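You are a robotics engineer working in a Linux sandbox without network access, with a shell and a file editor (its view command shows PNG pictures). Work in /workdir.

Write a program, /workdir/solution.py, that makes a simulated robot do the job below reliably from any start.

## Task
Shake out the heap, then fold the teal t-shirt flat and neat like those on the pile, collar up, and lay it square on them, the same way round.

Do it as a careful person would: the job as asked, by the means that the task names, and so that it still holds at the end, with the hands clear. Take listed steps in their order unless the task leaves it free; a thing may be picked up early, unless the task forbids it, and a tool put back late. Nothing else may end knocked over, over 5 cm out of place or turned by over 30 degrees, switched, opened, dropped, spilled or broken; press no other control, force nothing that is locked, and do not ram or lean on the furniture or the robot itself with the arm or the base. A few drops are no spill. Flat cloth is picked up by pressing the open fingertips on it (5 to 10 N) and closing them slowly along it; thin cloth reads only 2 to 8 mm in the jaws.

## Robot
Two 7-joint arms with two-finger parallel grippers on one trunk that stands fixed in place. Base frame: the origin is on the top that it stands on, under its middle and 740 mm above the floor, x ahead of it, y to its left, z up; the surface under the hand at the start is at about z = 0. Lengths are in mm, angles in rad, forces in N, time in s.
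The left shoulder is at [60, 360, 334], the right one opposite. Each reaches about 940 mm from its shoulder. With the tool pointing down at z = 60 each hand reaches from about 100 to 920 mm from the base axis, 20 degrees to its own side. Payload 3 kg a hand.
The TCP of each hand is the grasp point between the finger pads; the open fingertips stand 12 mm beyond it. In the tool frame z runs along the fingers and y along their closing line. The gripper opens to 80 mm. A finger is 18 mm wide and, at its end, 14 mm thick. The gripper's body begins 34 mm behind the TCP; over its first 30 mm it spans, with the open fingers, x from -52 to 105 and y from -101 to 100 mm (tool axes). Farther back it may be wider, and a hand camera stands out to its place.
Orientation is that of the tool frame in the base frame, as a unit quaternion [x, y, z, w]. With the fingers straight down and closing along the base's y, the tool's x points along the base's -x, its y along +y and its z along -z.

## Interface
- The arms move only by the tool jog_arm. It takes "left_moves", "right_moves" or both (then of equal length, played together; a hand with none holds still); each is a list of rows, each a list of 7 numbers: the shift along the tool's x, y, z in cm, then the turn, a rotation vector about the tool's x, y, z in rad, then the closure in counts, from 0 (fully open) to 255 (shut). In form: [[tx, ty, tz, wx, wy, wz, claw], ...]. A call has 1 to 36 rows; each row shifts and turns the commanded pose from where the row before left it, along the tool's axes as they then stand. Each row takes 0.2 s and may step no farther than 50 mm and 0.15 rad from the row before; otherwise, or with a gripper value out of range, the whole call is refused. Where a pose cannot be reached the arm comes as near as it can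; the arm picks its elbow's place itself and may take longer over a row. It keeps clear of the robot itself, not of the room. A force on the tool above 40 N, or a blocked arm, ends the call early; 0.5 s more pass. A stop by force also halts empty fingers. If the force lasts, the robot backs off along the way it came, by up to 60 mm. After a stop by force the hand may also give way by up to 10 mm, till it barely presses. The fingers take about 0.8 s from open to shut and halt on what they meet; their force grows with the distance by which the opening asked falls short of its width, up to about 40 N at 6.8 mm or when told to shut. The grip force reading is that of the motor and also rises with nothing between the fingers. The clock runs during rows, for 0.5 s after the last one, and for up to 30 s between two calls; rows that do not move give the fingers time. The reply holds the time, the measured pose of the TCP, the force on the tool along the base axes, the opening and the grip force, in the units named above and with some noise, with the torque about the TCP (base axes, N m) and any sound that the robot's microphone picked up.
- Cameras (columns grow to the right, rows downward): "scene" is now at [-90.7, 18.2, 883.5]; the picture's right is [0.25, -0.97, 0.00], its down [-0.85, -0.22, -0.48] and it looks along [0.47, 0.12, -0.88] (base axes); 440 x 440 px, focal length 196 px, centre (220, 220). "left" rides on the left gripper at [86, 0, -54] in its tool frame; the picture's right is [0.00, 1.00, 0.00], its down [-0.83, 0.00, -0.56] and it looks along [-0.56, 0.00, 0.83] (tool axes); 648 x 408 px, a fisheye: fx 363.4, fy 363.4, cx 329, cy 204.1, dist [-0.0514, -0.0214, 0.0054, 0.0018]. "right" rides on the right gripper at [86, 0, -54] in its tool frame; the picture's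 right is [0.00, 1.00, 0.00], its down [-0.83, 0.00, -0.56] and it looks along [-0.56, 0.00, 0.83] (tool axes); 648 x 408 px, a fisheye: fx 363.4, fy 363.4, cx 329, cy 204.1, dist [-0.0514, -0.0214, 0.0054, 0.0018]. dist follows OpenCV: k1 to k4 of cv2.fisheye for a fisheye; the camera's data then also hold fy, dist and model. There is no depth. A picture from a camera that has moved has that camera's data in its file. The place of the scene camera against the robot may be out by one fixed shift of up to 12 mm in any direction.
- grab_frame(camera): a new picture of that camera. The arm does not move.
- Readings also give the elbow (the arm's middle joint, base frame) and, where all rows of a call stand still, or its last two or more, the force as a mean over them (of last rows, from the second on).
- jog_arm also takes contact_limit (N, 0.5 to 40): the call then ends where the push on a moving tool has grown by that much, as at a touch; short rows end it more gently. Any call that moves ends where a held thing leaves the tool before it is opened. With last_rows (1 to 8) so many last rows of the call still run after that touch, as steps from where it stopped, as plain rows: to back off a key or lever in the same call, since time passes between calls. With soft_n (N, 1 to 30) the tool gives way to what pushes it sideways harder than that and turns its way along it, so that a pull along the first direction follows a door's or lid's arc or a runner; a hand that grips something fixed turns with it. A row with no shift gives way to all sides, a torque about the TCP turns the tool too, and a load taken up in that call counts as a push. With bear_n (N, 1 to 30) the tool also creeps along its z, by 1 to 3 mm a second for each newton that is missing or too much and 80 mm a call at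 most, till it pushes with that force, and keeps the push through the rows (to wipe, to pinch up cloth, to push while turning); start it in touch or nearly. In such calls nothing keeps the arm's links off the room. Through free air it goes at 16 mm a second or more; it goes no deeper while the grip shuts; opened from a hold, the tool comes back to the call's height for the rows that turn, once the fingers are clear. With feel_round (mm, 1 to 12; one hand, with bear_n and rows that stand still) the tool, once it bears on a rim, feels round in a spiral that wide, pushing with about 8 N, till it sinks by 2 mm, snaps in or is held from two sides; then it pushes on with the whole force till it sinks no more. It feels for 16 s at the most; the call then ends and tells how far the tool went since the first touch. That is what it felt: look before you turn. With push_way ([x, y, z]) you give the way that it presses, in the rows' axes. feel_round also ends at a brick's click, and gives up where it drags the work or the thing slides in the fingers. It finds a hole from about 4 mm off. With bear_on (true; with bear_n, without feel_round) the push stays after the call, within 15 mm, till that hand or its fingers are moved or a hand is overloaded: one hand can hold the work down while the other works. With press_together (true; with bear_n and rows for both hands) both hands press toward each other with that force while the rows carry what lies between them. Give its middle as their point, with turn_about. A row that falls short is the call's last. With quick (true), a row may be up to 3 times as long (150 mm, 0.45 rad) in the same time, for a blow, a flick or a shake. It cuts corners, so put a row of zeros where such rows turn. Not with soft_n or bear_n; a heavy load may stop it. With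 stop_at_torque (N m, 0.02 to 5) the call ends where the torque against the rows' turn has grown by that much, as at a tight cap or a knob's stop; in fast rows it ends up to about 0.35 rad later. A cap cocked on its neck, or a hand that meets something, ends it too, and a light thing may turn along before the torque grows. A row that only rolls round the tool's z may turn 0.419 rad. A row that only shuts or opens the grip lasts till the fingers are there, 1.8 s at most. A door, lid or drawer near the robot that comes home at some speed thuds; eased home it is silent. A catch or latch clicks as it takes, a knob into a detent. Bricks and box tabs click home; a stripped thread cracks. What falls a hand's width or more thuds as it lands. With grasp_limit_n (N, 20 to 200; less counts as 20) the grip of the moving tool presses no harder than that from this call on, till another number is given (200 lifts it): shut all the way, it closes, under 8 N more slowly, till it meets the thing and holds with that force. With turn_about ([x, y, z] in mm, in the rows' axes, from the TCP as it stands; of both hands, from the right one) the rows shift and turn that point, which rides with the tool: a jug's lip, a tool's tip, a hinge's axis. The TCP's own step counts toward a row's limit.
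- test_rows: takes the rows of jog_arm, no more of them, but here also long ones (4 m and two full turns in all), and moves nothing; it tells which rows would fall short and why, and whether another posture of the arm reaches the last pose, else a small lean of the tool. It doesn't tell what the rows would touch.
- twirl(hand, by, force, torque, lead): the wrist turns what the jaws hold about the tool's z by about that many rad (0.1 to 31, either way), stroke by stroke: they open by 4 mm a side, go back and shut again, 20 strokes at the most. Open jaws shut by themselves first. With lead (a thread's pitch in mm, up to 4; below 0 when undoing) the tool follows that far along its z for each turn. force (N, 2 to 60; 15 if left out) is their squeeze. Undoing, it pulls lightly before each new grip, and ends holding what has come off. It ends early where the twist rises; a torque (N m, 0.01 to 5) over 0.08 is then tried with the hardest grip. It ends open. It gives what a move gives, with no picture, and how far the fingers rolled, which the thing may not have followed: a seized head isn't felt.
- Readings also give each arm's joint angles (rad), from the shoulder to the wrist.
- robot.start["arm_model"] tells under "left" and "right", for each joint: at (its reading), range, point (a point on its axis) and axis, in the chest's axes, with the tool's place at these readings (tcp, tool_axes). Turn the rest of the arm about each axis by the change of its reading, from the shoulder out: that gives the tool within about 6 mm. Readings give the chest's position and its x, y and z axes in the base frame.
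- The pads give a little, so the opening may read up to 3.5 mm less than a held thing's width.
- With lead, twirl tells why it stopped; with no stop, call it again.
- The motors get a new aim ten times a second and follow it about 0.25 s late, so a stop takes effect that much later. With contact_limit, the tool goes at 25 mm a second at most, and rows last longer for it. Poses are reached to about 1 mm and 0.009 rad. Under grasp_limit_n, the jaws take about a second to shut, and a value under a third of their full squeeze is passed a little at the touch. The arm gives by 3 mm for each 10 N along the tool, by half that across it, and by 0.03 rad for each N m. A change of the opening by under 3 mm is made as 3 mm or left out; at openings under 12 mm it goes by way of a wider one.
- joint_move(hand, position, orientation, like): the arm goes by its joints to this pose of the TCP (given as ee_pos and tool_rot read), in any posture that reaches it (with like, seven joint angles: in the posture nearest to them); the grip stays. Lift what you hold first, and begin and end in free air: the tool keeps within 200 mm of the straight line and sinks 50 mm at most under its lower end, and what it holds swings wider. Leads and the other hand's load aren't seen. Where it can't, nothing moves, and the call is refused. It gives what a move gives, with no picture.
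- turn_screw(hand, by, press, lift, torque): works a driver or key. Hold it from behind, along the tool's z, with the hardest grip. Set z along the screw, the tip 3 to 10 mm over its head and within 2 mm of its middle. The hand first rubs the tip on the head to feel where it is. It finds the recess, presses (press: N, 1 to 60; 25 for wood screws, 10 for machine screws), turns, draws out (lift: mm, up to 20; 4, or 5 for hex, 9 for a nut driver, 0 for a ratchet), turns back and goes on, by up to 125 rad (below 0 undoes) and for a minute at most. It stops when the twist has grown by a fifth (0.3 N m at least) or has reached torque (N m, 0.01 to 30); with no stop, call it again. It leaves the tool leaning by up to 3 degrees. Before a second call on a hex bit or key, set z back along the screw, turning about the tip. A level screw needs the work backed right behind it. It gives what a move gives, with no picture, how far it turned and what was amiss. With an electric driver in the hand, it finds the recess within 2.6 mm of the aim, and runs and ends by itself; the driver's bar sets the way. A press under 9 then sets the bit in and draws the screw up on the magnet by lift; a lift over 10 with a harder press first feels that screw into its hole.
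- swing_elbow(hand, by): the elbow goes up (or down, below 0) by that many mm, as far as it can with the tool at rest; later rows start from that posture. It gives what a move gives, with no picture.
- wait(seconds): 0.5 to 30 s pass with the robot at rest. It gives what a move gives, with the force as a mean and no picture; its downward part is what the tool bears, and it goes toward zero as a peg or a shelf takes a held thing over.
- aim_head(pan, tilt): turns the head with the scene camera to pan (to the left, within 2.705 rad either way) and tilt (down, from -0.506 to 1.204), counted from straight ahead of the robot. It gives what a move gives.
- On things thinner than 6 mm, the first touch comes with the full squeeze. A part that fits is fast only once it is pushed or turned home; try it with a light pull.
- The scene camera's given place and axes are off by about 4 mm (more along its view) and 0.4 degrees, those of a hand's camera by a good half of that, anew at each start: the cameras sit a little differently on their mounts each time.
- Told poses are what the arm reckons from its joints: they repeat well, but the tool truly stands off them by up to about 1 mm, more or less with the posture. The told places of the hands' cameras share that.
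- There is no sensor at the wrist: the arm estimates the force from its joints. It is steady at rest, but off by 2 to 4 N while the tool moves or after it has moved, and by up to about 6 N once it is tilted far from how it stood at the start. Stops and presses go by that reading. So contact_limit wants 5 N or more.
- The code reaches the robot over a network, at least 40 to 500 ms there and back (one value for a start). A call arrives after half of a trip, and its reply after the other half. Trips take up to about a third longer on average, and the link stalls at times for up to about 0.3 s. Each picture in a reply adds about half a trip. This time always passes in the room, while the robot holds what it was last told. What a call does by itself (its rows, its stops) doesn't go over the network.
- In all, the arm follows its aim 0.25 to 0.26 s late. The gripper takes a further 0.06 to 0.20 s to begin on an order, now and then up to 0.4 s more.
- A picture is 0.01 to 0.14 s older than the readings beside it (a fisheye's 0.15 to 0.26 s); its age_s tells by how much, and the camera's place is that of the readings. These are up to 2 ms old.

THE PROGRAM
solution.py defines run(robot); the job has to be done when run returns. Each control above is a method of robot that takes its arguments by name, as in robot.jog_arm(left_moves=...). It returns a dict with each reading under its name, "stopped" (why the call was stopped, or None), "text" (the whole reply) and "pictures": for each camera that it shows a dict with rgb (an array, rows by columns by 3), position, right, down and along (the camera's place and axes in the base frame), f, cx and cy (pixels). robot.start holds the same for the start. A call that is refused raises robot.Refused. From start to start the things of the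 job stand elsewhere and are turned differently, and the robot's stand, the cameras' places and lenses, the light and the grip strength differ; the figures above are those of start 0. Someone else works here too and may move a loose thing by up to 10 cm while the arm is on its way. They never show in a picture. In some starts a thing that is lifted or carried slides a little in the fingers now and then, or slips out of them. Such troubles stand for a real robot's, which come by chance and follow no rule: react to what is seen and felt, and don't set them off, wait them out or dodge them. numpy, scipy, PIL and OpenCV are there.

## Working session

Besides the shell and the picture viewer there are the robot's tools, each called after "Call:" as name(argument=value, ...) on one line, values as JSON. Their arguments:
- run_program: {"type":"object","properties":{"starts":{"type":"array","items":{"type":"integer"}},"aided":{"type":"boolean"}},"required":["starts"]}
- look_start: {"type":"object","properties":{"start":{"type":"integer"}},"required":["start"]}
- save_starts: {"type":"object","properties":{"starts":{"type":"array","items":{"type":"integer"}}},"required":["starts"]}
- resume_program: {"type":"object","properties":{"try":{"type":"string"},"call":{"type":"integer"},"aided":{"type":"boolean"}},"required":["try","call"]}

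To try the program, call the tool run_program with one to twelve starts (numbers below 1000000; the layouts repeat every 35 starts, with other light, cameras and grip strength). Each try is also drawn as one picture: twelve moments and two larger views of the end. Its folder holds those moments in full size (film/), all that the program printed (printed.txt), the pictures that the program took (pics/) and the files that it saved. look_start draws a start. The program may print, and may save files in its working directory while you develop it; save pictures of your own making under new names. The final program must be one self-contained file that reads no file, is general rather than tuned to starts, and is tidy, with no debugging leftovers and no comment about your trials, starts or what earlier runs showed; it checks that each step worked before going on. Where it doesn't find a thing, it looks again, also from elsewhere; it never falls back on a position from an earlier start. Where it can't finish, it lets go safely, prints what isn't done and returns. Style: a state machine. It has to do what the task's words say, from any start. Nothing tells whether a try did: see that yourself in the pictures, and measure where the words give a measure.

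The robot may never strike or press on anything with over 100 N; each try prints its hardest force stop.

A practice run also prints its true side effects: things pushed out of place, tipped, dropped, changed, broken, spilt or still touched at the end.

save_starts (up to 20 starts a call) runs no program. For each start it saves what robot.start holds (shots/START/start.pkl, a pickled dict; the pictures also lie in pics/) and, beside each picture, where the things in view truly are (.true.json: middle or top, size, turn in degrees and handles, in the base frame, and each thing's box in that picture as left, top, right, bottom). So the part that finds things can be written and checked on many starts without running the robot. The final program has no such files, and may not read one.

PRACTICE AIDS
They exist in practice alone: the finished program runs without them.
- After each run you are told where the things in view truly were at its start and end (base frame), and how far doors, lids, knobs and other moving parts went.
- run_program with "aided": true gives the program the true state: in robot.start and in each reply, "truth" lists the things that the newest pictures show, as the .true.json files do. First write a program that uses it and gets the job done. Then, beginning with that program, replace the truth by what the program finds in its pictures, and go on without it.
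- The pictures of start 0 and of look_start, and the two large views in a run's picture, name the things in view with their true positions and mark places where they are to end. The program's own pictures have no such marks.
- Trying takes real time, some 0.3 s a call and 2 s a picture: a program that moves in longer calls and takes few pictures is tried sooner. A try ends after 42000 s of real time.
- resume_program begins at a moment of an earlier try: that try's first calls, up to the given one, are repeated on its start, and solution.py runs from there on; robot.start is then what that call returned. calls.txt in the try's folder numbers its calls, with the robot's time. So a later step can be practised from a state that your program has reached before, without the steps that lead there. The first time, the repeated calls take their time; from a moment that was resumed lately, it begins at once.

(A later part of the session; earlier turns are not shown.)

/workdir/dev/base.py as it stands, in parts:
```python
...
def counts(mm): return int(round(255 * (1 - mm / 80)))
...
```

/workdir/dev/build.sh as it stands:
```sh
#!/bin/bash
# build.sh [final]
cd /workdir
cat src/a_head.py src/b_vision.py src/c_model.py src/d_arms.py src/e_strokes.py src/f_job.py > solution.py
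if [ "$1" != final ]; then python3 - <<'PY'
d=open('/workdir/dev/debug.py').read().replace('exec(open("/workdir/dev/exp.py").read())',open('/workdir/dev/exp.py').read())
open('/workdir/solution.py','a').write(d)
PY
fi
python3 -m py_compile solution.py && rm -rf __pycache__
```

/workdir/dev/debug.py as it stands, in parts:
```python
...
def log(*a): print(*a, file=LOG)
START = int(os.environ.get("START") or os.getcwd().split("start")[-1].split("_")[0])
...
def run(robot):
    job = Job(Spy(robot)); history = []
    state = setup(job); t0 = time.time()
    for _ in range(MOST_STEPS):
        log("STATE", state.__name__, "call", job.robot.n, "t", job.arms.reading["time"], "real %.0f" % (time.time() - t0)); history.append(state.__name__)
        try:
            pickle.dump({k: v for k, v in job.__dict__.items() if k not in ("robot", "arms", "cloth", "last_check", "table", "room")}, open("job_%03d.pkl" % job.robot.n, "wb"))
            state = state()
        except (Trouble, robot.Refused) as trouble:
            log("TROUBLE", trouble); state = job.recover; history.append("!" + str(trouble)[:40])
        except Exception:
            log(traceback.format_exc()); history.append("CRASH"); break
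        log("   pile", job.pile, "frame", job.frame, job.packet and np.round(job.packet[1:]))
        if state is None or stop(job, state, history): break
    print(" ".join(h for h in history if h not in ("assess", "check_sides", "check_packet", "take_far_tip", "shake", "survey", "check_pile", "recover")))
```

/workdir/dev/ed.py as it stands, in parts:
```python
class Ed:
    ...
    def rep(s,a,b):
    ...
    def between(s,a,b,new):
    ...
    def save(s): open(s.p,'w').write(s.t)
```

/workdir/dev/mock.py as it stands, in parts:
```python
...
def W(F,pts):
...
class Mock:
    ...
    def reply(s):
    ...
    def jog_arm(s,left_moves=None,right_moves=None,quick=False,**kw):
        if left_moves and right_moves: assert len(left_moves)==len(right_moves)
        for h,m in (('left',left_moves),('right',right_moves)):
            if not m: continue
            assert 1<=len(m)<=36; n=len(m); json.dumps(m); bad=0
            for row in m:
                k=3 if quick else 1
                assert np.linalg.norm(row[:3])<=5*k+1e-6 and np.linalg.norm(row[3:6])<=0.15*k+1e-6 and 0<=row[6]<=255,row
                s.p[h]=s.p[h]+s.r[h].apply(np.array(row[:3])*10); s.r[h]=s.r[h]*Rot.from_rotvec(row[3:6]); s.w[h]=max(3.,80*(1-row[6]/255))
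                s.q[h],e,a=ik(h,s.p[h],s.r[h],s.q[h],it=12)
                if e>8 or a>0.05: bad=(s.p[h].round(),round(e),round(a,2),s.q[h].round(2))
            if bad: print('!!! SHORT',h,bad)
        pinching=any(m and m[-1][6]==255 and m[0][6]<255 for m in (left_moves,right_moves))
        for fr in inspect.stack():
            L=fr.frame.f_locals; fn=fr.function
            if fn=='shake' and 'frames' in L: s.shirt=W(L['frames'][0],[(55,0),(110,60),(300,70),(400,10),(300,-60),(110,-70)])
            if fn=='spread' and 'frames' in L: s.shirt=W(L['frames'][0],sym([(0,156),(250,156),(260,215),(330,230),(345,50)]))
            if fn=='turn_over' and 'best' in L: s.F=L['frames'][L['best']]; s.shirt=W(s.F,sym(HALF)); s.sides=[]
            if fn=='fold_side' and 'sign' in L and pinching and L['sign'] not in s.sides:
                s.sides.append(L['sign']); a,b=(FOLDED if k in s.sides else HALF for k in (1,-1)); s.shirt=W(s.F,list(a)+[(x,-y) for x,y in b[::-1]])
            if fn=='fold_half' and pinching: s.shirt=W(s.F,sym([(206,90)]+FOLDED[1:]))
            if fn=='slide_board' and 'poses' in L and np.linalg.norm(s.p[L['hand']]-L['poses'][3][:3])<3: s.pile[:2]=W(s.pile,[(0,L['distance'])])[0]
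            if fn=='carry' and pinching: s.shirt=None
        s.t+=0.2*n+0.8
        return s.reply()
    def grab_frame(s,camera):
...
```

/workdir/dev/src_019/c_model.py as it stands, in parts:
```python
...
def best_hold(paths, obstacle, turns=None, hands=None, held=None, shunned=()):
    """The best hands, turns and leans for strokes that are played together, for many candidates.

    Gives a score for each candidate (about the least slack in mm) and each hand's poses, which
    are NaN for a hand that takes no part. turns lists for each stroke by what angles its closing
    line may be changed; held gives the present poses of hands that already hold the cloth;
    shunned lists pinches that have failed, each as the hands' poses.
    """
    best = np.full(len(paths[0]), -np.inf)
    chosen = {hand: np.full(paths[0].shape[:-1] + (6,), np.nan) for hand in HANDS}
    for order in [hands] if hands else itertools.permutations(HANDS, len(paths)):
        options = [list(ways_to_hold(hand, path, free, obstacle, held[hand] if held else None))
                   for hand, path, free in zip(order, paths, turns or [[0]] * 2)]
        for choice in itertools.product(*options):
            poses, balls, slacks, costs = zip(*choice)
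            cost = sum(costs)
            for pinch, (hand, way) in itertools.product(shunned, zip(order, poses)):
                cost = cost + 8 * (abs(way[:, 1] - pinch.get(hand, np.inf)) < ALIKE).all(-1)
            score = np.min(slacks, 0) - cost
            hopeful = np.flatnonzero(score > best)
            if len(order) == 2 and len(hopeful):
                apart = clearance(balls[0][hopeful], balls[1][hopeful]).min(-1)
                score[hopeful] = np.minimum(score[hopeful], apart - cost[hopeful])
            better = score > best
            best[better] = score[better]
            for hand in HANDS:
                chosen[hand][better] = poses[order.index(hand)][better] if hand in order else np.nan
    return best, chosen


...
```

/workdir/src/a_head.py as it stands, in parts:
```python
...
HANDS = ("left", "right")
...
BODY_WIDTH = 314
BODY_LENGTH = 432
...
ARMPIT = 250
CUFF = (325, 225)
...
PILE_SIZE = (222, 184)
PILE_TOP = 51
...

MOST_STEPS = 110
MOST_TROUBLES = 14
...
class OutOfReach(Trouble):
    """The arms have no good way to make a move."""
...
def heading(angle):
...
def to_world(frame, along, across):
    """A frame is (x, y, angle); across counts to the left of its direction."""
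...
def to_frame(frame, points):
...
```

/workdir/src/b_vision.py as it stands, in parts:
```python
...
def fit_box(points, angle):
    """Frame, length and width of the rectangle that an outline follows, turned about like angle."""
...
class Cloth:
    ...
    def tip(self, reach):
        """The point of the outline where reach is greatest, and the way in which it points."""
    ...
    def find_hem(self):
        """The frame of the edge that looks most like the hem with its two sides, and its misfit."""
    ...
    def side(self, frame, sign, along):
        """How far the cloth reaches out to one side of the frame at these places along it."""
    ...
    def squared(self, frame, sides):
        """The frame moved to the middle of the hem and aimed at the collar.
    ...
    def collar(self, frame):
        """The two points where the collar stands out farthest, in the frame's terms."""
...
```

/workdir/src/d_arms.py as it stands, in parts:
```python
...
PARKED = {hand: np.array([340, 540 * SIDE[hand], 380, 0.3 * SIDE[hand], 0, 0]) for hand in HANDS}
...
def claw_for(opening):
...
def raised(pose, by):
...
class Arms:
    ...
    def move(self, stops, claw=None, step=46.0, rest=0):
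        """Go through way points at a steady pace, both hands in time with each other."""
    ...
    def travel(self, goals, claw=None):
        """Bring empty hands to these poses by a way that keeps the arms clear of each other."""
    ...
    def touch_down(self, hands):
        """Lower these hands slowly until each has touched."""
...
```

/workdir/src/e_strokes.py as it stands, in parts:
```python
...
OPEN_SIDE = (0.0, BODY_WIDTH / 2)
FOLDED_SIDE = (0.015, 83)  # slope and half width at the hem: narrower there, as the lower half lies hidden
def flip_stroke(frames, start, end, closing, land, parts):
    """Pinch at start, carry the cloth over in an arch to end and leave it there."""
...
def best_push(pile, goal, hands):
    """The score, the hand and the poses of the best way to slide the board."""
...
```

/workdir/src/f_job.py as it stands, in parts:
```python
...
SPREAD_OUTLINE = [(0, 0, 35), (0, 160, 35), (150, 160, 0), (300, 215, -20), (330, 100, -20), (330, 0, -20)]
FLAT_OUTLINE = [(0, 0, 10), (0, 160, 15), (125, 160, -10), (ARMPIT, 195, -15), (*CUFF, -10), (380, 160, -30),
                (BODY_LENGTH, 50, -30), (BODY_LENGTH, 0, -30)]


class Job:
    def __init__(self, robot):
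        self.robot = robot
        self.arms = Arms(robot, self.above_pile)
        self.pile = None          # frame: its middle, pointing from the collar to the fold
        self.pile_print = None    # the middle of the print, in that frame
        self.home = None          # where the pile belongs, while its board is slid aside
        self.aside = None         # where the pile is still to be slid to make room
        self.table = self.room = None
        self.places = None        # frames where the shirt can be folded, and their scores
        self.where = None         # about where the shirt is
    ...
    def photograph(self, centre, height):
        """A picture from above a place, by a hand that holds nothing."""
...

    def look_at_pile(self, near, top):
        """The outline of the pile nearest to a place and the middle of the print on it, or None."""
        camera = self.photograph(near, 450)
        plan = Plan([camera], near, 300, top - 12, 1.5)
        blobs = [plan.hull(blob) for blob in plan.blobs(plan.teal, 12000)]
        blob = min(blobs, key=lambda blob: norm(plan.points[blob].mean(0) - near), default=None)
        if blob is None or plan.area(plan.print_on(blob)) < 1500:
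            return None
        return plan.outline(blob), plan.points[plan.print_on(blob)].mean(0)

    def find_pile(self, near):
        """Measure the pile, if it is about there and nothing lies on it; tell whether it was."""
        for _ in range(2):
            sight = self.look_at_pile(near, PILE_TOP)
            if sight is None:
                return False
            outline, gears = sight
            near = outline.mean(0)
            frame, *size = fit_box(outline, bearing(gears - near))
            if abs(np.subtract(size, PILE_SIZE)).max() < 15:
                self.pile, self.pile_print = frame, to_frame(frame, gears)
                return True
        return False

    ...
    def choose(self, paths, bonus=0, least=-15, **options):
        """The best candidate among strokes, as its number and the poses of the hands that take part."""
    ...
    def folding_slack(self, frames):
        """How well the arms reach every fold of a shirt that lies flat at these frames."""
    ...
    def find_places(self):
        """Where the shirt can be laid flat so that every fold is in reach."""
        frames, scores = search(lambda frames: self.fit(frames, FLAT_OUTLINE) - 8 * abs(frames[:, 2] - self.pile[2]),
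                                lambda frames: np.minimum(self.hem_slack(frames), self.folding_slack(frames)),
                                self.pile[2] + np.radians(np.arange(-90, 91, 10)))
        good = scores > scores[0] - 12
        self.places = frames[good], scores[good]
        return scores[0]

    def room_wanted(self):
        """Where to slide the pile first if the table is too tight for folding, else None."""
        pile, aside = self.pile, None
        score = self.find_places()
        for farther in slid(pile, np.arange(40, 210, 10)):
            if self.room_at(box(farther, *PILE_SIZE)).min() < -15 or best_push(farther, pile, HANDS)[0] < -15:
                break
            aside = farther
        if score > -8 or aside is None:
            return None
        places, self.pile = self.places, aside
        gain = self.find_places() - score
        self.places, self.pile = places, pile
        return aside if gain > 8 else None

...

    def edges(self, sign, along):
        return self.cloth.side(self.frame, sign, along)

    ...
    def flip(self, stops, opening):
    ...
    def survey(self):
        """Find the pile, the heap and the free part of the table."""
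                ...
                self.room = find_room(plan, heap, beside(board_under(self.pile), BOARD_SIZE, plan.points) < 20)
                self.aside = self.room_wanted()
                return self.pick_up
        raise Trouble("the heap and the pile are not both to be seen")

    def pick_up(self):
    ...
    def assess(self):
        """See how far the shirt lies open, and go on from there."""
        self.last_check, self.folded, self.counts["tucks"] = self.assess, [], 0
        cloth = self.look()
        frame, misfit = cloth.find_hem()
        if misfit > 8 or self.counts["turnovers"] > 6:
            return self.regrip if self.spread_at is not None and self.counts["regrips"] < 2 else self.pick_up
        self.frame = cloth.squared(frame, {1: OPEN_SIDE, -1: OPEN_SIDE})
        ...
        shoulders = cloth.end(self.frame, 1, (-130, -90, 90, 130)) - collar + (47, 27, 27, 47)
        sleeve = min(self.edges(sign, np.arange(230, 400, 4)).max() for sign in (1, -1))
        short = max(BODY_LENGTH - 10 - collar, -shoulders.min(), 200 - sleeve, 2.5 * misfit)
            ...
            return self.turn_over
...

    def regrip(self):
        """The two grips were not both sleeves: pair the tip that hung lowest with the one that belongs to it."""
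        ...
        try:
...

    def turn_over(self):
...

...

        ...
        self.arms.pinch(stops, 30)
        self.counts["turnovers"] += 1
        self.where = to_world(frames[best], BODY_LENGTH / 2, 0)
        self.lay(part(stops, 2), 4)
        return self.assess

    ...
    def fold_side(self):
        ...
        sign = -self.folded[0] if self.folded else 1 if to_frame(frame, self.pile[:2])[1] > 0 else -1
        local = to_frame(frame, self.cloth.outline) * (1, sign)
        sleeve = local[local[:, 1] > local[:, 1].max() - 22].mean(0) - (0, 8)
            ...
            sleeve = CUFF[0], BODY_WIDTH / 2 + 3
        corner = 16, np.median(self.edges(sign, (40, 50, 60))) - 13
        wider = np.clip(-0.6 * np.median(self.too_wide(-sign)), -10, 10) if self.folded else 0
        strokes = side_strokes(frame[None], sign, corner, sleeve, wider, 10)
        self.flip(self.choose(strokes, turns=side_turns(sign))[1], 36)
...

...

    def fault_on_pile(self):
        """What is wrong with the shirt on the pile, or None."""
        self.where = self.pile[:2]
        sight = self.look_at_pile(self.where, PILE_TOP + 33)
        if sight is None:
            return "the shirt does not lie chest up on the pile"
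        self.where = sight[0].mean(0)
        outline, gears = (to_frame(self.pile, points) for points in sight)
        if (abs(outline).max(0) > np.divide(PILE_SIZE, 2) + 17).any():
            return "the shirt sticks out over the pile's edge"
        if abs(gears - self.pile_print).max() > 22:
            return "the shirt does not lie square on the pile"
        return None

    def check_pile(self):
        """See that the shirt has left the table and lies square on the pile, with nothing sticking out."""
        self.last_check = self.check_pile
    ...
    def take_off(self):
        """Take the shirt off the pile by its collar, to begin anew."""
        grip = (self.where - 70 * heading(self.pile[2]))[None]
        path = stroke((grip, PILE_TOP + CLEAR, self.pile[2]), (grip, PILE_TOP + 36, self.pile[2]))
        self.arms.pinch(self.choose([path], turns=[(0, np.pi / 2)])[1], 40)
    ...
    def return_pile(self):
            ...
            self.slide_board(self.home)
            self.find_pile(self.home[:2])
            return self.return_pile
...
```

```bash
cd /workdir && python3 - <<'E'
import sys; sys.path.insert(0,'dev')
from ed import Ed
Ed('src/c_model.py').rep("cost + 8 * (abs(way","cost + 12 * (abs(way").save()
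Ed('src/a_head.py').rep("MOST_STEPS = 110","MOST_STEPS = 180").save()
e=Ed('src/f_job.py')
e.rep("(380, 160, -30),\n                (BODY_LENGTH, 50, -30), (BODY_LENGTH, 0, -30)]","(380, 160, -15),\n                (BODY_LENGTH, 50, -15), (BODY_LENGTH, 0, -15)]")
e.rep("FLAT_OUTLINE) - 8 * abs(frames","FLAT_OUTLINE) - 2 * abs(frames")
e.rep('''        self.last_check, self.folded, self.counts["tucks"] = self.assess, [], 0
        cloth = self.look()
        frame, misfit = cloth.find_hem()
        if misfit > 8 or self.counts["turnovers"] > 6:
''','''        self.last_check, self.folded, self.counts["tucks"] = self.assess, [], 0
        cloth, turnovers = self.look(), self.counts["turnovers"]
        frame, misfit = cloth.find_hem()
        if misfit > 8:
''')
e.between("        sleeve = min(self.edges","    def regrip(",'''        sleeve = min(abs(self.sleeve_tip(sign)[1]) for sign in (1, -1))
        short = max(BODY_LENGTH - 10 - collar, -shoulders.min(), 2.5 * misfit)
        again = self.turn_over if turnovers < 5 + cloth.print_shows else self.pick_up
        if cloth.print_shows or short > 16 + turnovers or sleeve < BODY_WIDTH / 2 + 3:
            return again
        if self.folding_slack(self.frame[None]) < min(-15, self.places[1][0] - 20) - 4 * turnovers:
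            return again
        self.spread_at = None
        if sleeve < CUFF[1] - 26:
            return self.draw_sleeve if self.counts["draws"] < 3 else again
        return self.fold_side

    def draw_sleeve(self):
        """Draw a sleeve out that lies doubled up."""
        self.counts["draws"] += 1
        along, across = min(map(self.sleeve_tip, (1, -1)), key=lambda tip: abs(tip[1]))
        sign = np.sign(across)
        path = flip_stroke(self.frame[None], (along, across - 4 * sign), (CUFF[0], sign * (CUFF[1] - 10)), np.pi / 2, 28, 6)
        self.flip(self.choose([path], turns=[(0, 0.6, -0.6)])[1], 26)
        return self.assess

''')
e.rep('''        self.counts["turnovers"] += 1
''','''        self.counts["turnovers"] += 1
        self.counts["draws"] = 0
''')
e.rep('''    def edges(self, sign, along):''','''    def sleeve_tip(self, sign):
        """The middle of the outermost piece of outline of one sleeve, in the shirt's frame."""
        local = to_frame(self.frame, self.cloth.outline)
        local = local[local[:, 0] > ARMPIT - 40]
        return local[sign * local[:, 1] > (sign * local[:, 1]).max() - 22].mean(0)

    def edges(self, sign, along):''')
e.between("        local = to_frame(frame, self.cloth.outline) * (1, sign)","        corner = 16,","        sleeve = self.sleeve_tip(sign) * (1, sign) - (0, 8)\n")
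e.rep("if self.folded else 0\n","if self.folded else 4\n")
e.rep('''    def look_at_pile(self, near, top):
        """The outline of the pile nearest to a place and the middle of the print on it, or None."""
''','''    def look_at_pile(self, near, top):
        """From above a place: the outline of the nearest pile and the middle of the print on it, or None."""
''')
e.between("    def fault_on_pile(","    def check_pile(",'''    def fault_on_pile(self):
        """What is wrong with the shirt on the pile, or None. From above a corner, its two edges show at any height."""
        prints = []
        for corner in np.outer((0.5, -0.5), PILE_SIZE):
            sight = self.look_at_pile(to_world(self.pile, *corner), PILE_TOP + 33)
            if sight is None:
                return "the shirt does not lie chest up on the pile"
            outline, gears = (to_frame(self.pile, points) for points in sight)
            if ((np.sign(corner) * (outline - corner)).max(0) > (20, 17)).any():
                return "the shirt sticks out over the pile's edge"
            prints.append(gears)
        if abs(np.mean(prints, 0) - self.pile_print).max() > 20:
            return "the shirt does not lie square on the pile"
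        return None

''')
e.rep('''        grip = (self.where - 70 * heading(self.pile[2]))[None]
''','''        self.where = self.pile[:2]
        grip = to_world(self.pile[None], -60, 0)
''')
e.rep('''                self.aside = self.room_wanted()
''','''                self.aside = self.room_wanted()
                if self.aside is None and self.places[1][0] < HOPELESS:
                    raise OutOfReach("the table has no room for folding that the arms can reach")
''')
e.rep("\n\nclass Job:","HOPELESS = -65\n\n\nclass Job:").rep("-15)]\nHOPE","-15)]\nHOPE")
e.save()
E
cat > dev/exp.py <<'E'
_look = Job.look
def look(s, *a, **k):
    c = _look(s, *a, **k)
    if s.folded and s.last_check == s.check_sides:
        f = c.squared(s.frame, {g: OPEN_SIDE for g in (1, -1) if g not in s.folded} or {1: FOLDED_SIDE, -1: FOLDED_SIDE})
        log("   sides", s.folded, [c.side(f, g, (30, 120, 210, 300, 370)).round().astype(int).tolist() for g in (1, -1)], "collar", c.collar(f).round().astype(int).tolist())
    if s.last_check == s.check_packet: log("   packet", np.round(fit_box(c.outline, s.frame[2])[1:]))
    return c
Job.look = look
_tip = Job.sleeve_tip
def sleeve_tip(s, sign):
    r = _tip(s, sign); log("   sleeve", r.round()); return r
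Job.sleeve_tip = sleeve_tip
_lap = Job.look_at_pile
def look_at_pile(s, near, top):
    r = _lap(s, near, top)
    if r and top > PILE_TOP:
        o, g = (to_frame(s.pile, p) for p in r); log("   onpile", o.min(0).round(), o.max(0).round(), "print", (g - s.pile_print).round())
    return r
Job.look_at_pile = look_at_pile
_fop = Job.fault_on_pile
def fault_on_pile(s):
    r = _fop(s); log("   fault", r)
    with contextlib.suppress(Trouble):
        pose = np.r_[to_world(s.pile, 0, -230), 120, s.pile[2] + np.pi / 2, -0.45, 0]
        s.arms.travel({"right": raised(pose, 150), "left": PARKED["left"]}, claw=0); s.arms.move({"right": [pose]})
        from PIL import Image
        Image.fromarray(np.asarray(s.robot.r.grab_frame(camera="right")["pictures"]["right"]["rgb"], np.uint8)).save("side_%d.png" % s.counts["carries"]); s.robot.n += 1; log("   %d grab_frame {'camera': 'right'} side" % s.robot.n)
        s.arms.move({"right": [raised(pose, 150)]})
    return r
Job.fault_on_pile = fault_on_pile
_ov = Job.overview
def overview(s):
    r = _ov(s)
    if s.pile is None: pickle.dump(r[0], open("overview.pkl", "wb"))
    return r
Job.overview = overview
def stop(job, state, history): return job.arms.reading["time"] > 430 and state.__name__ in ("pick_up", "turn_over", "regrip", "take_off") or job.counts["troubles"] > 4
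E
sed -i 's/"check_pile", "recover")/"check_pile", "recover", "bring_pile")/' dev/debug.py; dev/build.sh; sed -n 1,14p src/f_job.py; export OMP_NUM_THREADS=1 OPENBLAS_NUM_THREADS=1
python3 - <<'E'
p='/workdir/dev/mock.py'; t=open(p).read()
t=t.replace("        if left_moves and right_moves: assert","""        if 'contact_limit' in kw:
            h='left' if left_moves else 'right'; s.p[h]=s.p[h]-(0,0,5); return dict(s.reply(),stopped=f'stopped in row 3 ({h} hand): the force on the tool changed')
        if left_moves and right_moves: assert""")
t=t.replace("s.pile[:2]=W(s.pile,[(0,L['distance'])])[0]","s.pile[:2]=L['goal'][:2]")
open(p,'w').write(t)
E
(python3 dev/mock.py 0 27 2 4 > /tmp/o1 2>&1 &  python3 dev/mock.py 30 1 20 > /tmp/o2 2>&1; wait); cat /tmp/o1 /tmp/o2 | cut -c1-200; grep -h "onpile\|chose" /tmp/mock{0,27,2,4,30,1,20}/log.txt | cut -c1-70
```

```text
# ---------------------------------------------------------------- the job
# Outlines of one half of the shirt: (along, across, how far that point has to lie inside the table's edge).

LINE_OUTLINE = [(10, 0, 20), (50, 90, 20), (180, 90, 0), (320, 60, 0)]
SPREAD_OUTLINE = [(0, 0, 35), (0, 160, 35), (150, 160, 0), (300, 215, -20), (330, 100, -20), (330, 0, -20)]
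FLAT_OUTLINE = [(0, 0, 10), (0, 160, 15), (125, 160, -10), (ARMPIT, 195, -15), (*CUFF, -10), (380, 160, -15),
                (BODY_LENGTH, 50, -15), (BODY_LENGTH, 0, -15)]
HOPELESS = -65


class Job:
    def __init__(self, robot):
0: pick_up spread turn_over fold_side fold_side fold_half carry take_off spread turn_over fold_side fold_side fold_half carry take_off spread
27: pick_up make_room spread turn_over fold_side fold_side fold_half carry return_pile return_pile
2: pick_up make_room spread turn_over fold_side fold_side fold_half carry take_off spread turn_over fold_side fold_side fold_half carry take_off spread
4: pick_up spread turn_over fold_side fold_side fold_half carry return_pile
30: pick_up spread turn_over fold_side fold_side fold_half carry return_pile return_pile
1: !!! SHORT left (array([756., 271.,  17.]), 26, 0.02, array([ 0.04,  1.65, -0.04,  0.12,  0.32,  1.68, -2.36]))
!!! SHORT left (array([783., 297., 146.]), 9, 0.01, array([ 0.05,  1.49, -0.77,  0.12,  1.05,  1.87, -2.37]))
!!! SHORT left (array([733., 211., 244.]), 11, 0.01, array([ 0.2 ,  1.38, -1.47,  0.12,  1.69,  2.15,  0.58]))
pick_up make_room spread turn_over fold_side fold_side fold_half carry take_off spread turn_over fold_side fold_side fold_half carry
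20: pick_up spread turn_over fold_side fold_side fold_half carry return_pile
   chose [268.44  43.45  -0.45] 29.9 {'left': array([673.7 ,  65.3 ,  
   chose [268.44  43.45  -0.45] 29.9 {'left': array([690.2 ,  -7.66,  
   chose [229.28 116.87  -0.86] -42.4 {'right': array([300.1 , 146.2 ,
   chose [321.27 267.71  -0.95] 5.1 {'left': array([613.43, 124.7 ,  1
   onpile [-76. -87.] [107.  91.] print [1. 3.]
   onpile [-110.  -91.] [106.  88.] print [-1.  1.]
   chose [176.29  70.68  -0.92] -62.8 {'right': array([373.3 , 107.3 ,
   chose [296.59 203.08  -1.09] -6.0 {'left': array([619.29,  23.41,  
   chose [292.02 201.58  -1.06] -5.2 {'left': array([617.69,  26.18,  
   chose [ 329.32 -226.18    0.24] 2.6 {'left': array([672.12, -18.72,
   onpile [-105.  -88.] [111.  92.] print [-0.  1.]
   onpile [-110.  -93.] [107.  87.] print [0. 2.]
   chose [196.33  46.14  -0.33] 6.1 {'left': array([598.54, 131.74,  1
   onpile [-47. -87.] [112.  93.] print [-0.  0.]
   onpile [-110.  -92.] [106.  89.] print [-0.  1.]
   chose [206.89  45.74  -0.97] -40.7 {'right': array([261.3,  22.5, 5
   chose [331.56 201.91  -1.12] 7.0 {'left': array([655.94,  23.07,  1
   chose [343.84 203.94  -1.16] 6.5 {'left': array([622.09,  21.49,  1
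   chose [ 337.75 -252.5     0.19] -0.9 {'left': array([691.73, -66.71
   onpile [-20. -87.] [112.  93.] print [-2. -0.]
   onpile [-110.  -93.] [106.  87.] print [3. 7.]
```

```bash
cd /workdir && python3 - <<'E'
import sys; sys.path.insert(0,'dev')
from ed import Ed
e=Ed('src/f_job.py')
e.between("    def fault_on_pile(","    def check_pile(",'''    def fault_on_pile(self):
        """What is wrong with the shirt on the pile, or None."""
        prints = []
        for sign in (1, -1):  # what droops over a side shows only from straight above that side
            sight = self.look_at_pile(to_world(self.pile, -70, sign * PILE_SIZE[1] / 2), PILE_TOP + 24)
            if sight is None:
                return "the shirt does not lie chest up on the pile"
            outline, gears = (to_frame(self.pile, points) for points in sight)
            if abs(outline[:, 0]).max() > PILE_SIZE[0] / 2 + 21 or (sign * outline[:, 1]).max() > PILE_SIZE[1] / 2 + 17:
                return "the shirt sticks out over the pile's edge"
            prints.append(gears)
        if abs(np.mean(prints, 0) - self.pile_print).max() > 22:
            return "the shirt does not lie square on the pile"
        return None

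''')
e.rep("best_push(farther, pile, HANDS)[0] < -15","best_push(farther, pile, HANDS)[0] < 5")
e.save()
E
dev/build.sh; export OMP_NUM_THREADS=1 OPENBLAS_NUM_THREADS=1
(python3 dev/mock.py 0 2 > /tmp/o1 2>&1 &  python3 dev/mock.py 1 27 > /tmp/o2 2>&1; wait); cat /tmp/o1 /tmp/o2 | cut -c1-200; grep -h "onpile\|chose\|fault" /tmp/mock{0,2,1,27}/log.txt | cut -c1-70; grep -A8 "STATE return_pile" runs/018_start1/log.txt | cut -c1-220
```

```text
0: pick_up spread turn_over fold_side fold_side fold_half carry return_pile return_pile
2: pick_up make_room spread turn_over fold_side fold_side fold_half carry return_pile return_pile
1: pick_up make_room spread turn_over fold_side fold_side fold_half carry return_pile return_pile
27: pick_up make_room spread turn_over fold_side fold_side fold_half carry return_pile return_pile
   chose [268.44  43.45  -0.45] 29.9 {'left': array([673.7 ,  65.3 ,  
   onpile [-111.  -93.] [111.  92.] print [ 2. -4.]
   onpile [-111.  -92.] [111.  93.] print [2. 3.]
   fault None
   chose [176.29  70.68  -0.92] -62.8 {'right': array([373.3 , 107.3 ,
   chose [297.37 202.81  -1.1 ] -9.3 {'left': array([618.57,  10.06,  
   onpile [-110.  -91.] [110.  92.] print [4. 0.]
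   onpile [-110.  -92.] [111.  92.] print [2. 3.]
   fault None
   chose [206.89  45.74  -0.97] -40.7 {'right': array([261.3,  22.5, 5
   chose [238.06  85.42  -0.66] 5.3 {'left': array([656.33,  12.56,  1
   onpile [-110.  -92.] [110.  92.] print [ 1. -1.]
   onpile [-110.  -92.] [111.  91.] print [-0.  1.]
   fault None
   chose [229.28 116.87  -0.86] -42.4 {'right': array([300.1 , 146.2 ,
   chose [321.27 267.71  -0.95] 5.1 {'left': array([613.43, 124.7 ,  1
   onpile [-111.  -91.] [110.  92.] print [ 2. -3.]
   onpile [-111.  -91.] [110.  92.] print [2. 2.]
   fault None
STATE return_pile call 111 t 289.2 real 2394
   112 jog 22 real 3 t 294.5  ('l', [793, 301, 170], 79.7, [1, 0, -2], 'q', [-0.2, 1.1, 0.4, 0.8, -0.1, 1.6, -2.3]) ('r', [340, -541, 380], 80.0, [1, 0, -1], 'q', [-0.3, -0.7, -0.2, 2.6, -0.2, 1.3, -0.1]) 
   113 jog 5 real 1 t 296.2  ('l', [793, 302, 30], 79.7, [2, 1, 0], 'q', [-0.1, 1.3, 0.4, 0.8, -0.1, 1.4, -2.4]) 
   114 jog 3 real 1 t 297.4  ('l', [792, 301, 17], 79.7, [0, 2, 0], 'q', [-0.1, 1.3, 0.4, 0.7, -0.1, 1.4, -2.4]) 
   115 jog 17 real 25 t 301.4  ('l', [656, 173, 18], 80.0, [5, 6, 4], 'q', [-0.2, 0.9, 0.5, 1.7, -0.0, 0.9, -2.2]) 
   116 jog 7 real 6 t 303.3  ('l', [681, 195, 168], 79.7, [2, 0, 0], 'q', [-0.2, 0.7, 0.5, 1.6, 0.0, 1.2, -2.2]) 
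   117 jog 22 real 3 t 308.4  ('l', [340, 540, 380], 79.7, [1, 1, 0], 'q', [-0.9, -0.8, 0.3, 2.6, 0.2, 1.3, -0.5]) ('r', [339, -540, 380], 80.0, [1, 0, 0], 'q', [-0.3, -0.7, -0.2, 2.6, -0.2, 1.3, -0.1]) 
   pile [557.92  88.76  -0.81] frame [ 473.54 -110.42   -0.57] [197.]
```

```bash
cd /workdir && python3 - <<'E'
import sys; sys.path.insert(0,'dev')
from ed import Ed
e=Ed('src/f_job.py')
e.rep('''    def find_pile(self, near):
        """Measure the pile, if it is about there and nothing lies on it; tell whether it was."""
        for _ in range(2):
            sight = self.look_at_pile(near, PILE_TOP)''','''    def find_pile(self, near, top=PILE_TOP, leeway=15):
        """Measure the pile, if it is about there and of its size; tell whether it was."""
        for _ in range(2):
            sight = self.look_at_pile(near, top)''')
e.rep("PILE_SIZE)).max() < 15:","PILE_SIZE)).max() < leeway:")
e.rep("self.find_pile(self.home[:2])","self.find_pile(self.home[:2], PILE_TOP + 24, 30)")
e.save()
e=Ed('dev/exp.py')
e.rep('''        s.arms.move({"right": [raised(pose, 150)]})
''','''        s.arms.move({"right": [raised(pose, 150)]})
        if r is None and START % 2:
            for al in (-25, 15):
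                pose = np.r_[to_world(s.pile, al, 0), 130, s.pile[2], 0, 0]
                s.arms.move({"right": [pose]}, claw_for(30)); s.arms.move({"right": [raised(pose, -45)]}, step=20.0); s.arms.touch_down(["right"]); s.arms.move({"right": [pose]})
            s.photograph(s.pile[:2], 450)
''').save()
E
dev/build.sh; python3 dev/mock.py 3
```

```text
3: !!! SHORT right (array([432., 382., 130.]), 22, 0.02, array([ 1.11,  1.21, -0.  ,  0.66,  0.  ,  1.26,  1.22]))
!!! SHORT right (array([432., 382.,  85.]), 22, 0.02, array([ 1.11,  1.31, -0.  ,  0.59,  0.  ,  1.23,  1.22]))
!!! SHORT right (array([432., 382., 130.]), 21, 0.02, array([ 1.11,  1.25, -0.  ,  0.59,  0.  ,  1.29,  1.22]))
!!! SHORT right (array([471., 377., 130.]), 33, 0.03, array([ 1.06,  1.25, -0.  ,  0.59,  0.  ,  1.28,  1.18]))
!!! SHORT right (array([471., 378.,  85.]), 34, 0.03, array([ 1.06,  1.31, -0.  ,  0.59,  0.  ,  1.22,  1.18]))
!!! SHORT right (array([471., 378., 130.]), 33, 0.03, array([ 1.14,  1.26, -0.23,  0.59,  0.23,  1.28,  1.13]))
!!! SHORT right (array([497., 342., 138.]), 18, 0.01, array([ 1.02,  1.25, -0.03,  0.56,  0.03,  1.31,  1.13]))
pick_up spread turn_over fold_side fold_side fold_half carry return_pile
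```

Call:
run_program(starts=[14,15,16,17,18,19,23,25,27,30,2,29], aided=true)

```text
start 14: the program ran to its end; ended at 371 s after 120 calls; force stops 0; side effects: none; picture: runs/022_start14/film.png
truly, at the start (base frame, mm): teal t-shirt middle [539.0, 118.0, 32.0], its own corners (two of the hem, then the upper outer ends) [[613.0, 90.0, 1.0], [543.0, 112.0, 1.0], [533.0, 228.0, 1.0], [557.0, 25.0, 1.0]], the middle of its top edge [471.0, 172.0, 5.0], 20% lying open; folded teal t-shirt middle [527.0, 481.0, 40.0], turned 90.0 degrees; folded teal t-shirt middle [517.0, 477.0, 19.0], turned 88.0 degrees; shirt board middle [534.0, 476.0, 5.0], turned 89.0 degrees
truly, at the end (base frame, mm): teal t-shirt middle [537.0, 482.0, 64.0], its own corners (two of the hem, then the upper outer ends) [[458.0, 440.0, 54.0], [446.0, 542.0, 57.0], [503.0, 466.0, 66.0], [511.0, 502.0, 61.0]], the middle of its top edge [425.0, 485.0, 52.0], 28% lying open; folded teal t-shirt middle [521.0, 478.0, 40.0], turned 94.0 degrees; folded teal t-shirt middle [508.0, 471.0, 19.0], turned 92.0 degrees; shirt board middle [528.0, 474.0, 5.0], turned 93.0 degrees
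pick_up spread turn_over fold_side fold_side fold_half carry return_pile return_pile

start 15: the program ran to its end; ended at 461 s after 148 calls; force stops 0; side effects: shirt board was pushed out of place; picture: runs/022_start15/film.png
truly, at the start (base frame, mm): teal t-shirt middle [405.0, 55.0, 32.0], its own corners (two of the hem, then the upper outer ends) [[476.0, 91.0, 1.0], [413.0, 55.0, 1.0], [320.0, 126.0, 1.0], [486.0, 7.0, 1.0]], the middle of its top edge [319.0, 42.0, 5.0], 20% lying open; folded teal t-shirt middle [428.0, 483.0, 40.0], turned 101.0 degrees; folded teal t-shirt middle [417.0, 471.0, 19.0], turned 99.0 degrees; shirt board middle [436.0, 479.0, 5.0], turned 100.0 degrees
truly, at the end (base frame, mm): teal t-shirt middle [388.0, -148.0, 10.0], its own corners (two of the hem, then the upper outer ends) [[415.0, 30.0, 2.0], [449.0, 22.0, 2.0], [508.0, -200.0, 3.0], [390.0, -197.0, 3.0]], the middle of its top edge [398.0, -279.0, 22.0], 49% lying open
pick_up spread turn_over fold_side fold_side fold_half carry take_off spread

start 16: the program ran to its end; ended at 451 s after 128 calls; force stops 0; side effects: none; picture: runs/022_start16/film.png
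truly, at the start (base frame, mm): teal t-shirt middle [454.0, -10.0, 32.0], its own corners (two of the hem, then the upper outer ends) [[533.0, -20.0, 1.0], [460.0, -14.0, 1.0], [424.0, 97.0, 1.0], [494.0, -95.0, 1.0]], the middle of its top edge [376.0, 28.0, 5.0], 21% lying open; folded teal t-shirt middle [501.0, 433.0, 40.0], turned 86.0 degrees; folded teal t-shirt middle [491.0, 433.0, 19.0], turned 84.0 degrees; shirt board middle [508.0, 427.0, 5.0], turned 85.0 degrees
truly, at the end (base frame, mm): teal t-shirt middle [434.0, -2.0, 5.0], its own corners (two of the hem, then the upper outer ends) [[706.0, -55.0, 6.0], [581.0, 238.0, 10.0], [271.0, 60.0, 24.0], [399.0, -218.0, 1.0]], the middle of its top edge [250.0, -68.0, 2.0], 92% lying open; folded teal t-shirt middle [501.0, 433.0, 40.0], turned 86.0 degrees; folded teal t-shirt middle [491.0, 433.0, 19.0], turned 84.0 degrees; shirt board middle [508.0, 427.0, 5.0], turned 85.0 degrees
pick_up spread turn_over draw_sleeve turn_over turn_over draw_sleeve draw_sleeve draw_sleeve turn_over

start 17: the program ran to its end; ended at 418 s after 143 calls; force stops 0; side effects: none; picture: runs/022_start17/film.png
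truly, at the start (base frame, mm): teal t-shirt middle [504.0, 124.0, 32.0], its own corners (two of the hem, then the upper outer ends) [[582.0, 140.0, 1.0], [511.0, 122.0, 1.0], [442.0, 215.0, 1.0], [569.0, 56.0, 1.0]], the middle of its top edge [418.0, 135.0, 5.0], 21% lying open; folded teal t-shirt middle [547.0, 508.0, 40.0], turned 94.0 degrees; folded teal t-shirt middle [535.0, 501.0, 19.0], turned 91.0 degrees; shirt board middle [554.0, 503.0, 5.0], turned 92.0 degrees
truly, at the end (base frame, mm): teal t-shirt middle [563.0, 498.0, 63.0], its own corners (two of the hem, then the upper outer ends) [[477.0, 406.0, 54.0], [471.0, 529.0, 54.0], [519.0, 485.0, 61.0], [527.0, 521.0, 59.0]], the middle of its top edge [454.0, 473.0, 52.0], 26% lying open; folded teal t-shirt middle [546.0, 501.0, 40.0], turned 97.0 degrees; folded teal t-shirt middle [534.0, 492.0, 19.0], turned 94.0 degrees; shirt board middle [553.0, 497.0, 5.0], turned 95.0 degrees
pick_up spread turn_over fold_side fold_side fold_half carry return_pile return_pile

start 18: the program ran to its end; ended at 483 s after 159 calls; force stops 0; side effects: none; picture: runs/022_start18/film.png
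truly, at the start (base frame, mm): teal t-shirt middle [404.0, -36.0, 32.0], its own corners (two of the hem, then the upper outer ends) [[476.0, -2.0, 1.0], [411.0, -37.0, 1.0], [321.0, 38.0, 1.0], [483.0, -87.0, 1.0]], the middle of its top edge [317.0, -46.0, 5.0], 21% lying open; folded teal t-shirt middle [435.0, 348.0, 40.0], turned 96.0 degrees; folded teal t-shirt middle [424.0, 339.0, 19.0], turned 94.0 degrees; shirt board middle [443.0, 344.0, 5.0], turned 95.0 degrees
truly, at the end (base frame, mm): teal t-shirt middle [448.0, 348.0, 66.0], its own corners (two of the hem, then the upper outer ends) [[391.0, 301.0, 54.0], [371.0, 389.0, 56.0], [423.0, 324.0, 87.0], [409.0, 381.0, 67.0]], the middle of its top edge [332.0, 324.0, 52.0], 27% lying open; folded teal t-shirt middle [433.0, 350.0, 40.0], turned 99.0 degrees; folded teal t-shirt middle [422.0, 338.0, 19.0], turned 96.0 degrees; shirt board middle [440.0, 346.0, 5.0], turned 98.0 degrees
pick_up spread !stopped in row 19 (right hand): the held spread regrip spread turn_over fold_side fold_side fold_half carry return_pile return_pile

start 19: the program ran to its end; ended at 517 s after 172 calls; force stops 1, the hardest at 44 N; side effects: none; picture: runs/022_start19/film.png
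truly, at the start (base frame, mm): teal t-shirt middle [377.0, 191.0, 32.0], its own corners (two of the hem, then the upper outer ends) [[455.0, 175.0, 1.0], [382.0, 185.0, 1.0], [354.0, 299.0, 1.0], [411.0, 102.0, 1.0]], the middle of its top edge [301.0, 234.0, 5.0], 20% lying open; folded teal t-shirt middle [474.0, 510.0, 40.0], turned 93.0 degrees; folded teal t-shirt middle [464.0, 505.0, 19.0], turned 90.0 degrees; shirt board middle [482.0, 505.0, 5.0], turned 92.0 degrees
truly, at the end (base frame, mm): teal t-shirt middle [489.0, 511.0, 65.0], its own corners (two of the hem, then the upper outer ends) [[400.0, 452.0, 55.0], [396.0, 557.0, 54.0], [456.0, 541.0, 79.0], [451.0, 521.0, 64.0]], the middle of its top edge [376.0, 508.0, 52.0], 28% lying open; folded teal t-shirt middle [474.0, 511.0, 40.0], turned 93.0 degrees; folded teal t-shirt middle [462.0, 505.0, 19.0], turned 91.0 degrees; shirt board middle [480.0, 506.0, 5.0], turned 92.0 degrees
pick_up spread turn_over turn_over turn_over draw_sleeve draw_sleeve fold_side fold_side fold_half carry return_pile return_pile

start 23: the program ran to its end; ended at 656 s after 207 calls; force stops 0; side effects: shirt board was pushed out of place; picture: runs/022_start23/film.png
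truly, at the start (base frame, mm): teal t-shirt middle [363.0, 94.0, 32.0], its own corners (two of the hem, then the upper outer ends) [[441.0, 109.0, 1.0], [370.0, 92.0, 1.0], [302.0, 186.0, 1.0], [427.0, 25.0, 1.0]], the middle of its top edge [277.0, 106.0, 5.0], 21% lying open; folded teal t-shirt middle [475.0, 467.0, 40.0], turned 104.0 degrees; folded teal t-shirt middle [465.0, 454.0, 19.0], turned 102.0 degrees; shirt board middle [483.0, 464.0, 5.0], turned 103.0 degrees
truly, at the end (base frame, mm): teal t-shirt middle [544.0, 240.0, 63.0], its own corners (two of the hem, then the upper outer ends) [[470.0, 160.0, 66.0], [430.0, 302.0, 55.0], [509.0, 208.0, 65.0], [503.0, 251.0, 62.0]], the middle of its top edge [435.0, 222.0, 52.0], 29% lying open; folded teal t-shirt middle [533.0, 228.0, 40.0], turned 103.0 degrees; folded teal t-shirt middle [523.0, 216.0, 19.0], turned 100.0 degrees; shirt board middle [541.0, 225.0, 5.0], turned 102.0 degrees
pick_up spread regrip pick_up spread regrip spread turn_over turn_over turn_over turn_over fold_side fold_side fold_half carry

start 25: the program ran to its end; ended at 420 s after 145 calls; force stops 0; side effects: none; picture: runs/022_start25/film.png
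truly, at the start (base frame, mm): teal t-shirt middle [524.0, 171.0, 32.0], its own corners (two of the hem, then the upper outer ends) [[603.0, 166.0, 1.0], [530.0, 167.0, 1.0], [487.0, 275.0, 1.0], [569.0, 88.0, 1.0]], the middle of its top edge [443.0, 204.0, 5.0], 21% lying open; folded teal t-shirt middle [505.0, 521.0, 40.0], turned 97.0 degrees; folded teal t-shirt middle [493.0, 512.0, 19.0], turned 94.0 degrees; shirt board middle [512.0, 517.0, 5.0], turned 96.0 degrees
truly, at the end (base frame, mm): teal t-shirt middle [514.0, 520.0, 62.0], its own corners (two of the hem, then the upper outer ends) [[437.0, 452.0, 53.0], [419.0, 565.0, 59.0], [471.0, 484.0, 60.0], [484.0, 571.0, 60.0]], the middle of its top edge [398.0, 500.0, 52.0], 29% lying open; folded teal t-shirt middle [502.0, 517.0, 40.0], turned 100.0 degrees; folded teal t-shirt middle [491.0, 505.0, 19.0], turned 98.0 degrees; shirt board middle [509.0, 514.0, 5.0], turned 99.0 degrees
pick_up spread turn_over draw_sleeve fold_side fold_side fold_half carry return_pile return_pile

start 27: the program ran to its end; ended at 468 s after 142 calls; force stops 0; side effects: shirt board was pushed out of place; picture: runs/022_start27/film.png
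truly, at the start (base frame, mm): teal t-shirt middle [276.0, 43.0, 32.0], its own corners (two of the hem, then the upper outer ends) [[340.0, -4.0, 1.0], [279.0, 36.0, 1.0], [301.0, 150.0, 1.0], [269.0, -51.0, 1.0]], the middle of its top edge [226.0, 114.0, 5.0], 20% lying open; folded teal t-shirt middle [539.0, 212.0, 40.0], turned 48.0 degrees; folded teal t-shirt middle [527.0, 216.0, 19.0], turned 46.0 degrees; shirt board middle [541.0, 204.0, 5.0], turned 47.0 degrees
truly, at the end (base frame, mm): teal t-shirt middle [359.0, 44.0, 4.0], its own corners (two of the hem, then the upper outer ends) [[350.0, -239.0, 4.0], [610.0, -60.0, 16.0], [425.0, 240.0, 1.0], [149.0, 25.0, 1.0]], the middle of its top edge [257.0, 212.0, 2.0], 95% lying open
pick_up make_room spread turn_over draw_sleeve draw_sleeve draw_sleeve turn_over turn_over draw_sleeve draw_sleeve turn_over

start 30: the program ran to its end; ended at 457 s after 155 calls; force stops 0; side effects: shirt board was pushed out of place; picture: runs/022_start30/film.png
truly, at the start (base frame, mm): teal t-shirt middle [341.0, 103.0, 32.0], its own corners (two of the hem, then the upper outer ends) [[418.0, 124.0, 1.0], [348.0, 101.0, 1.0], [273.0, 190.0, 1.0], [410.0, 39.0, 1.0]], the middle of its top edge [254.0, 109.0, 5.0], 20% lying open; folded teal t-shirt middle [395.0, 525.0, 40.0], turned 71.0 degrees; folded teal t-shirt middle [385.0, 523.0, 19.0], turned 68.0 degrees; shirt board middle [400.0, 518.0, 5.0], turned 70.0 degrees
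truly, at the end (base frame, mm): teal t-shirt middle [452.0, 35.0, 10.0], its own corners (two of the hem, then the upper outer ends) [[302.0, 20.0, 2.0], [352.0, 126.0, 22.0], [509.0, -179.0, 4.0], [542.0, 104.0, 3.0]], the middle of its top edge [618.0, 56.0, 2.0], 50% lying open; folded teal t-shirt middle [395.0, 268.0, 40.0], turned 72.0 degrees
pick_up spread turn_over fold_side fold_side fold_half carry take_off pick_up spread

start 2: the program ran to its end; ended at 676 s after 226 calls; force stops 0; side effects: none; picture: runs/022_start2/film.png
truly, at the start (base frame, mm): teal t-shirt middle [322.0, 14.0, 32.0], its own corners (two of the hem, then the upper outer ends) [[370.0, -50.0, 1.0], [323.0, 6.0, 1.0], [377.0, 110.0, 1.0], [289.0, -75.0, 1.0]], the middle of its top edge [294.0, 96.0, 5.0], 21% lying open; folded teal t-shirt middle [542.0, 146.0, 40.0], turned 33.0 degrees; folded teal t-shirt middle [537.0, 154.0, 19.0], turned 30.0 degrees; shirt board middle [542.0, 138.0, 5.0], turned 32.0 degrees
truly, at the end (base frame, mm): teal t-shirt middle [556.0, 125.0, 64.0], its own corners (two of the hem, then the upper outer ends) [[451.0, 176.0, 54.0], [528.0, 223.0, 62.0], [514.0, 138.0, 64.0], [558.0, 174.0, 60.0]], the middle of its top edge [494.0, 212.0, 55.0], 27% lying open
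pick_up make_room spread !the arms cannot reach pick_up spread regrip spread turn_over turn_over turn_over turn_over fold_side !the left hand has no cloth fold_side fold_side fold_half carry return_pile return_pile

start 29: the program ran to its end; ended at 454 s after 142 calls; force stops 1, the hardest at 47 N; side effects: none; picture: runs/022_start29/film.png
truly, at the start (base frame, mm): teal t-shirt middle [353.0, 198.0, 32.0], its own corners (two of the hem, then the upper outer ends) [[431.0, 213.0, 1.0], [360.0, 196.0, 1.0], [291.0, 290.0, 1.0], [418.0, 129.0, 1.0]], the middle of its top edge [267.0, 210.0, 5.0], 21% lying open; folded teal t-shirt middle [418.0, 494.0, 40.0], turned 85.0 degrees; folded teal t-shirt middle [408.0, 496.0, 19.0], turned 82.0 degrees; shirt board middle [424.0, 489.0, 5.0], turned 84.0 degrees
truly, at the end (base frame, mm): teal t-shirt middle [376.0, 108.0, 7.0], its own corners (two of the hem, then the upper outer ends) [[212.0, -75.0, 25.0], [469.0, 41.0, 14.0], [336.0, 332.0, 1.0], [504.0, -67.0, 2.0]], the middle of its top edge [516.0, 194.0, 2.0], 61% lying open
pick_up spread turn_over turn_over turn_over draw_sleeve turn_over turn_over pick_up spread
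```

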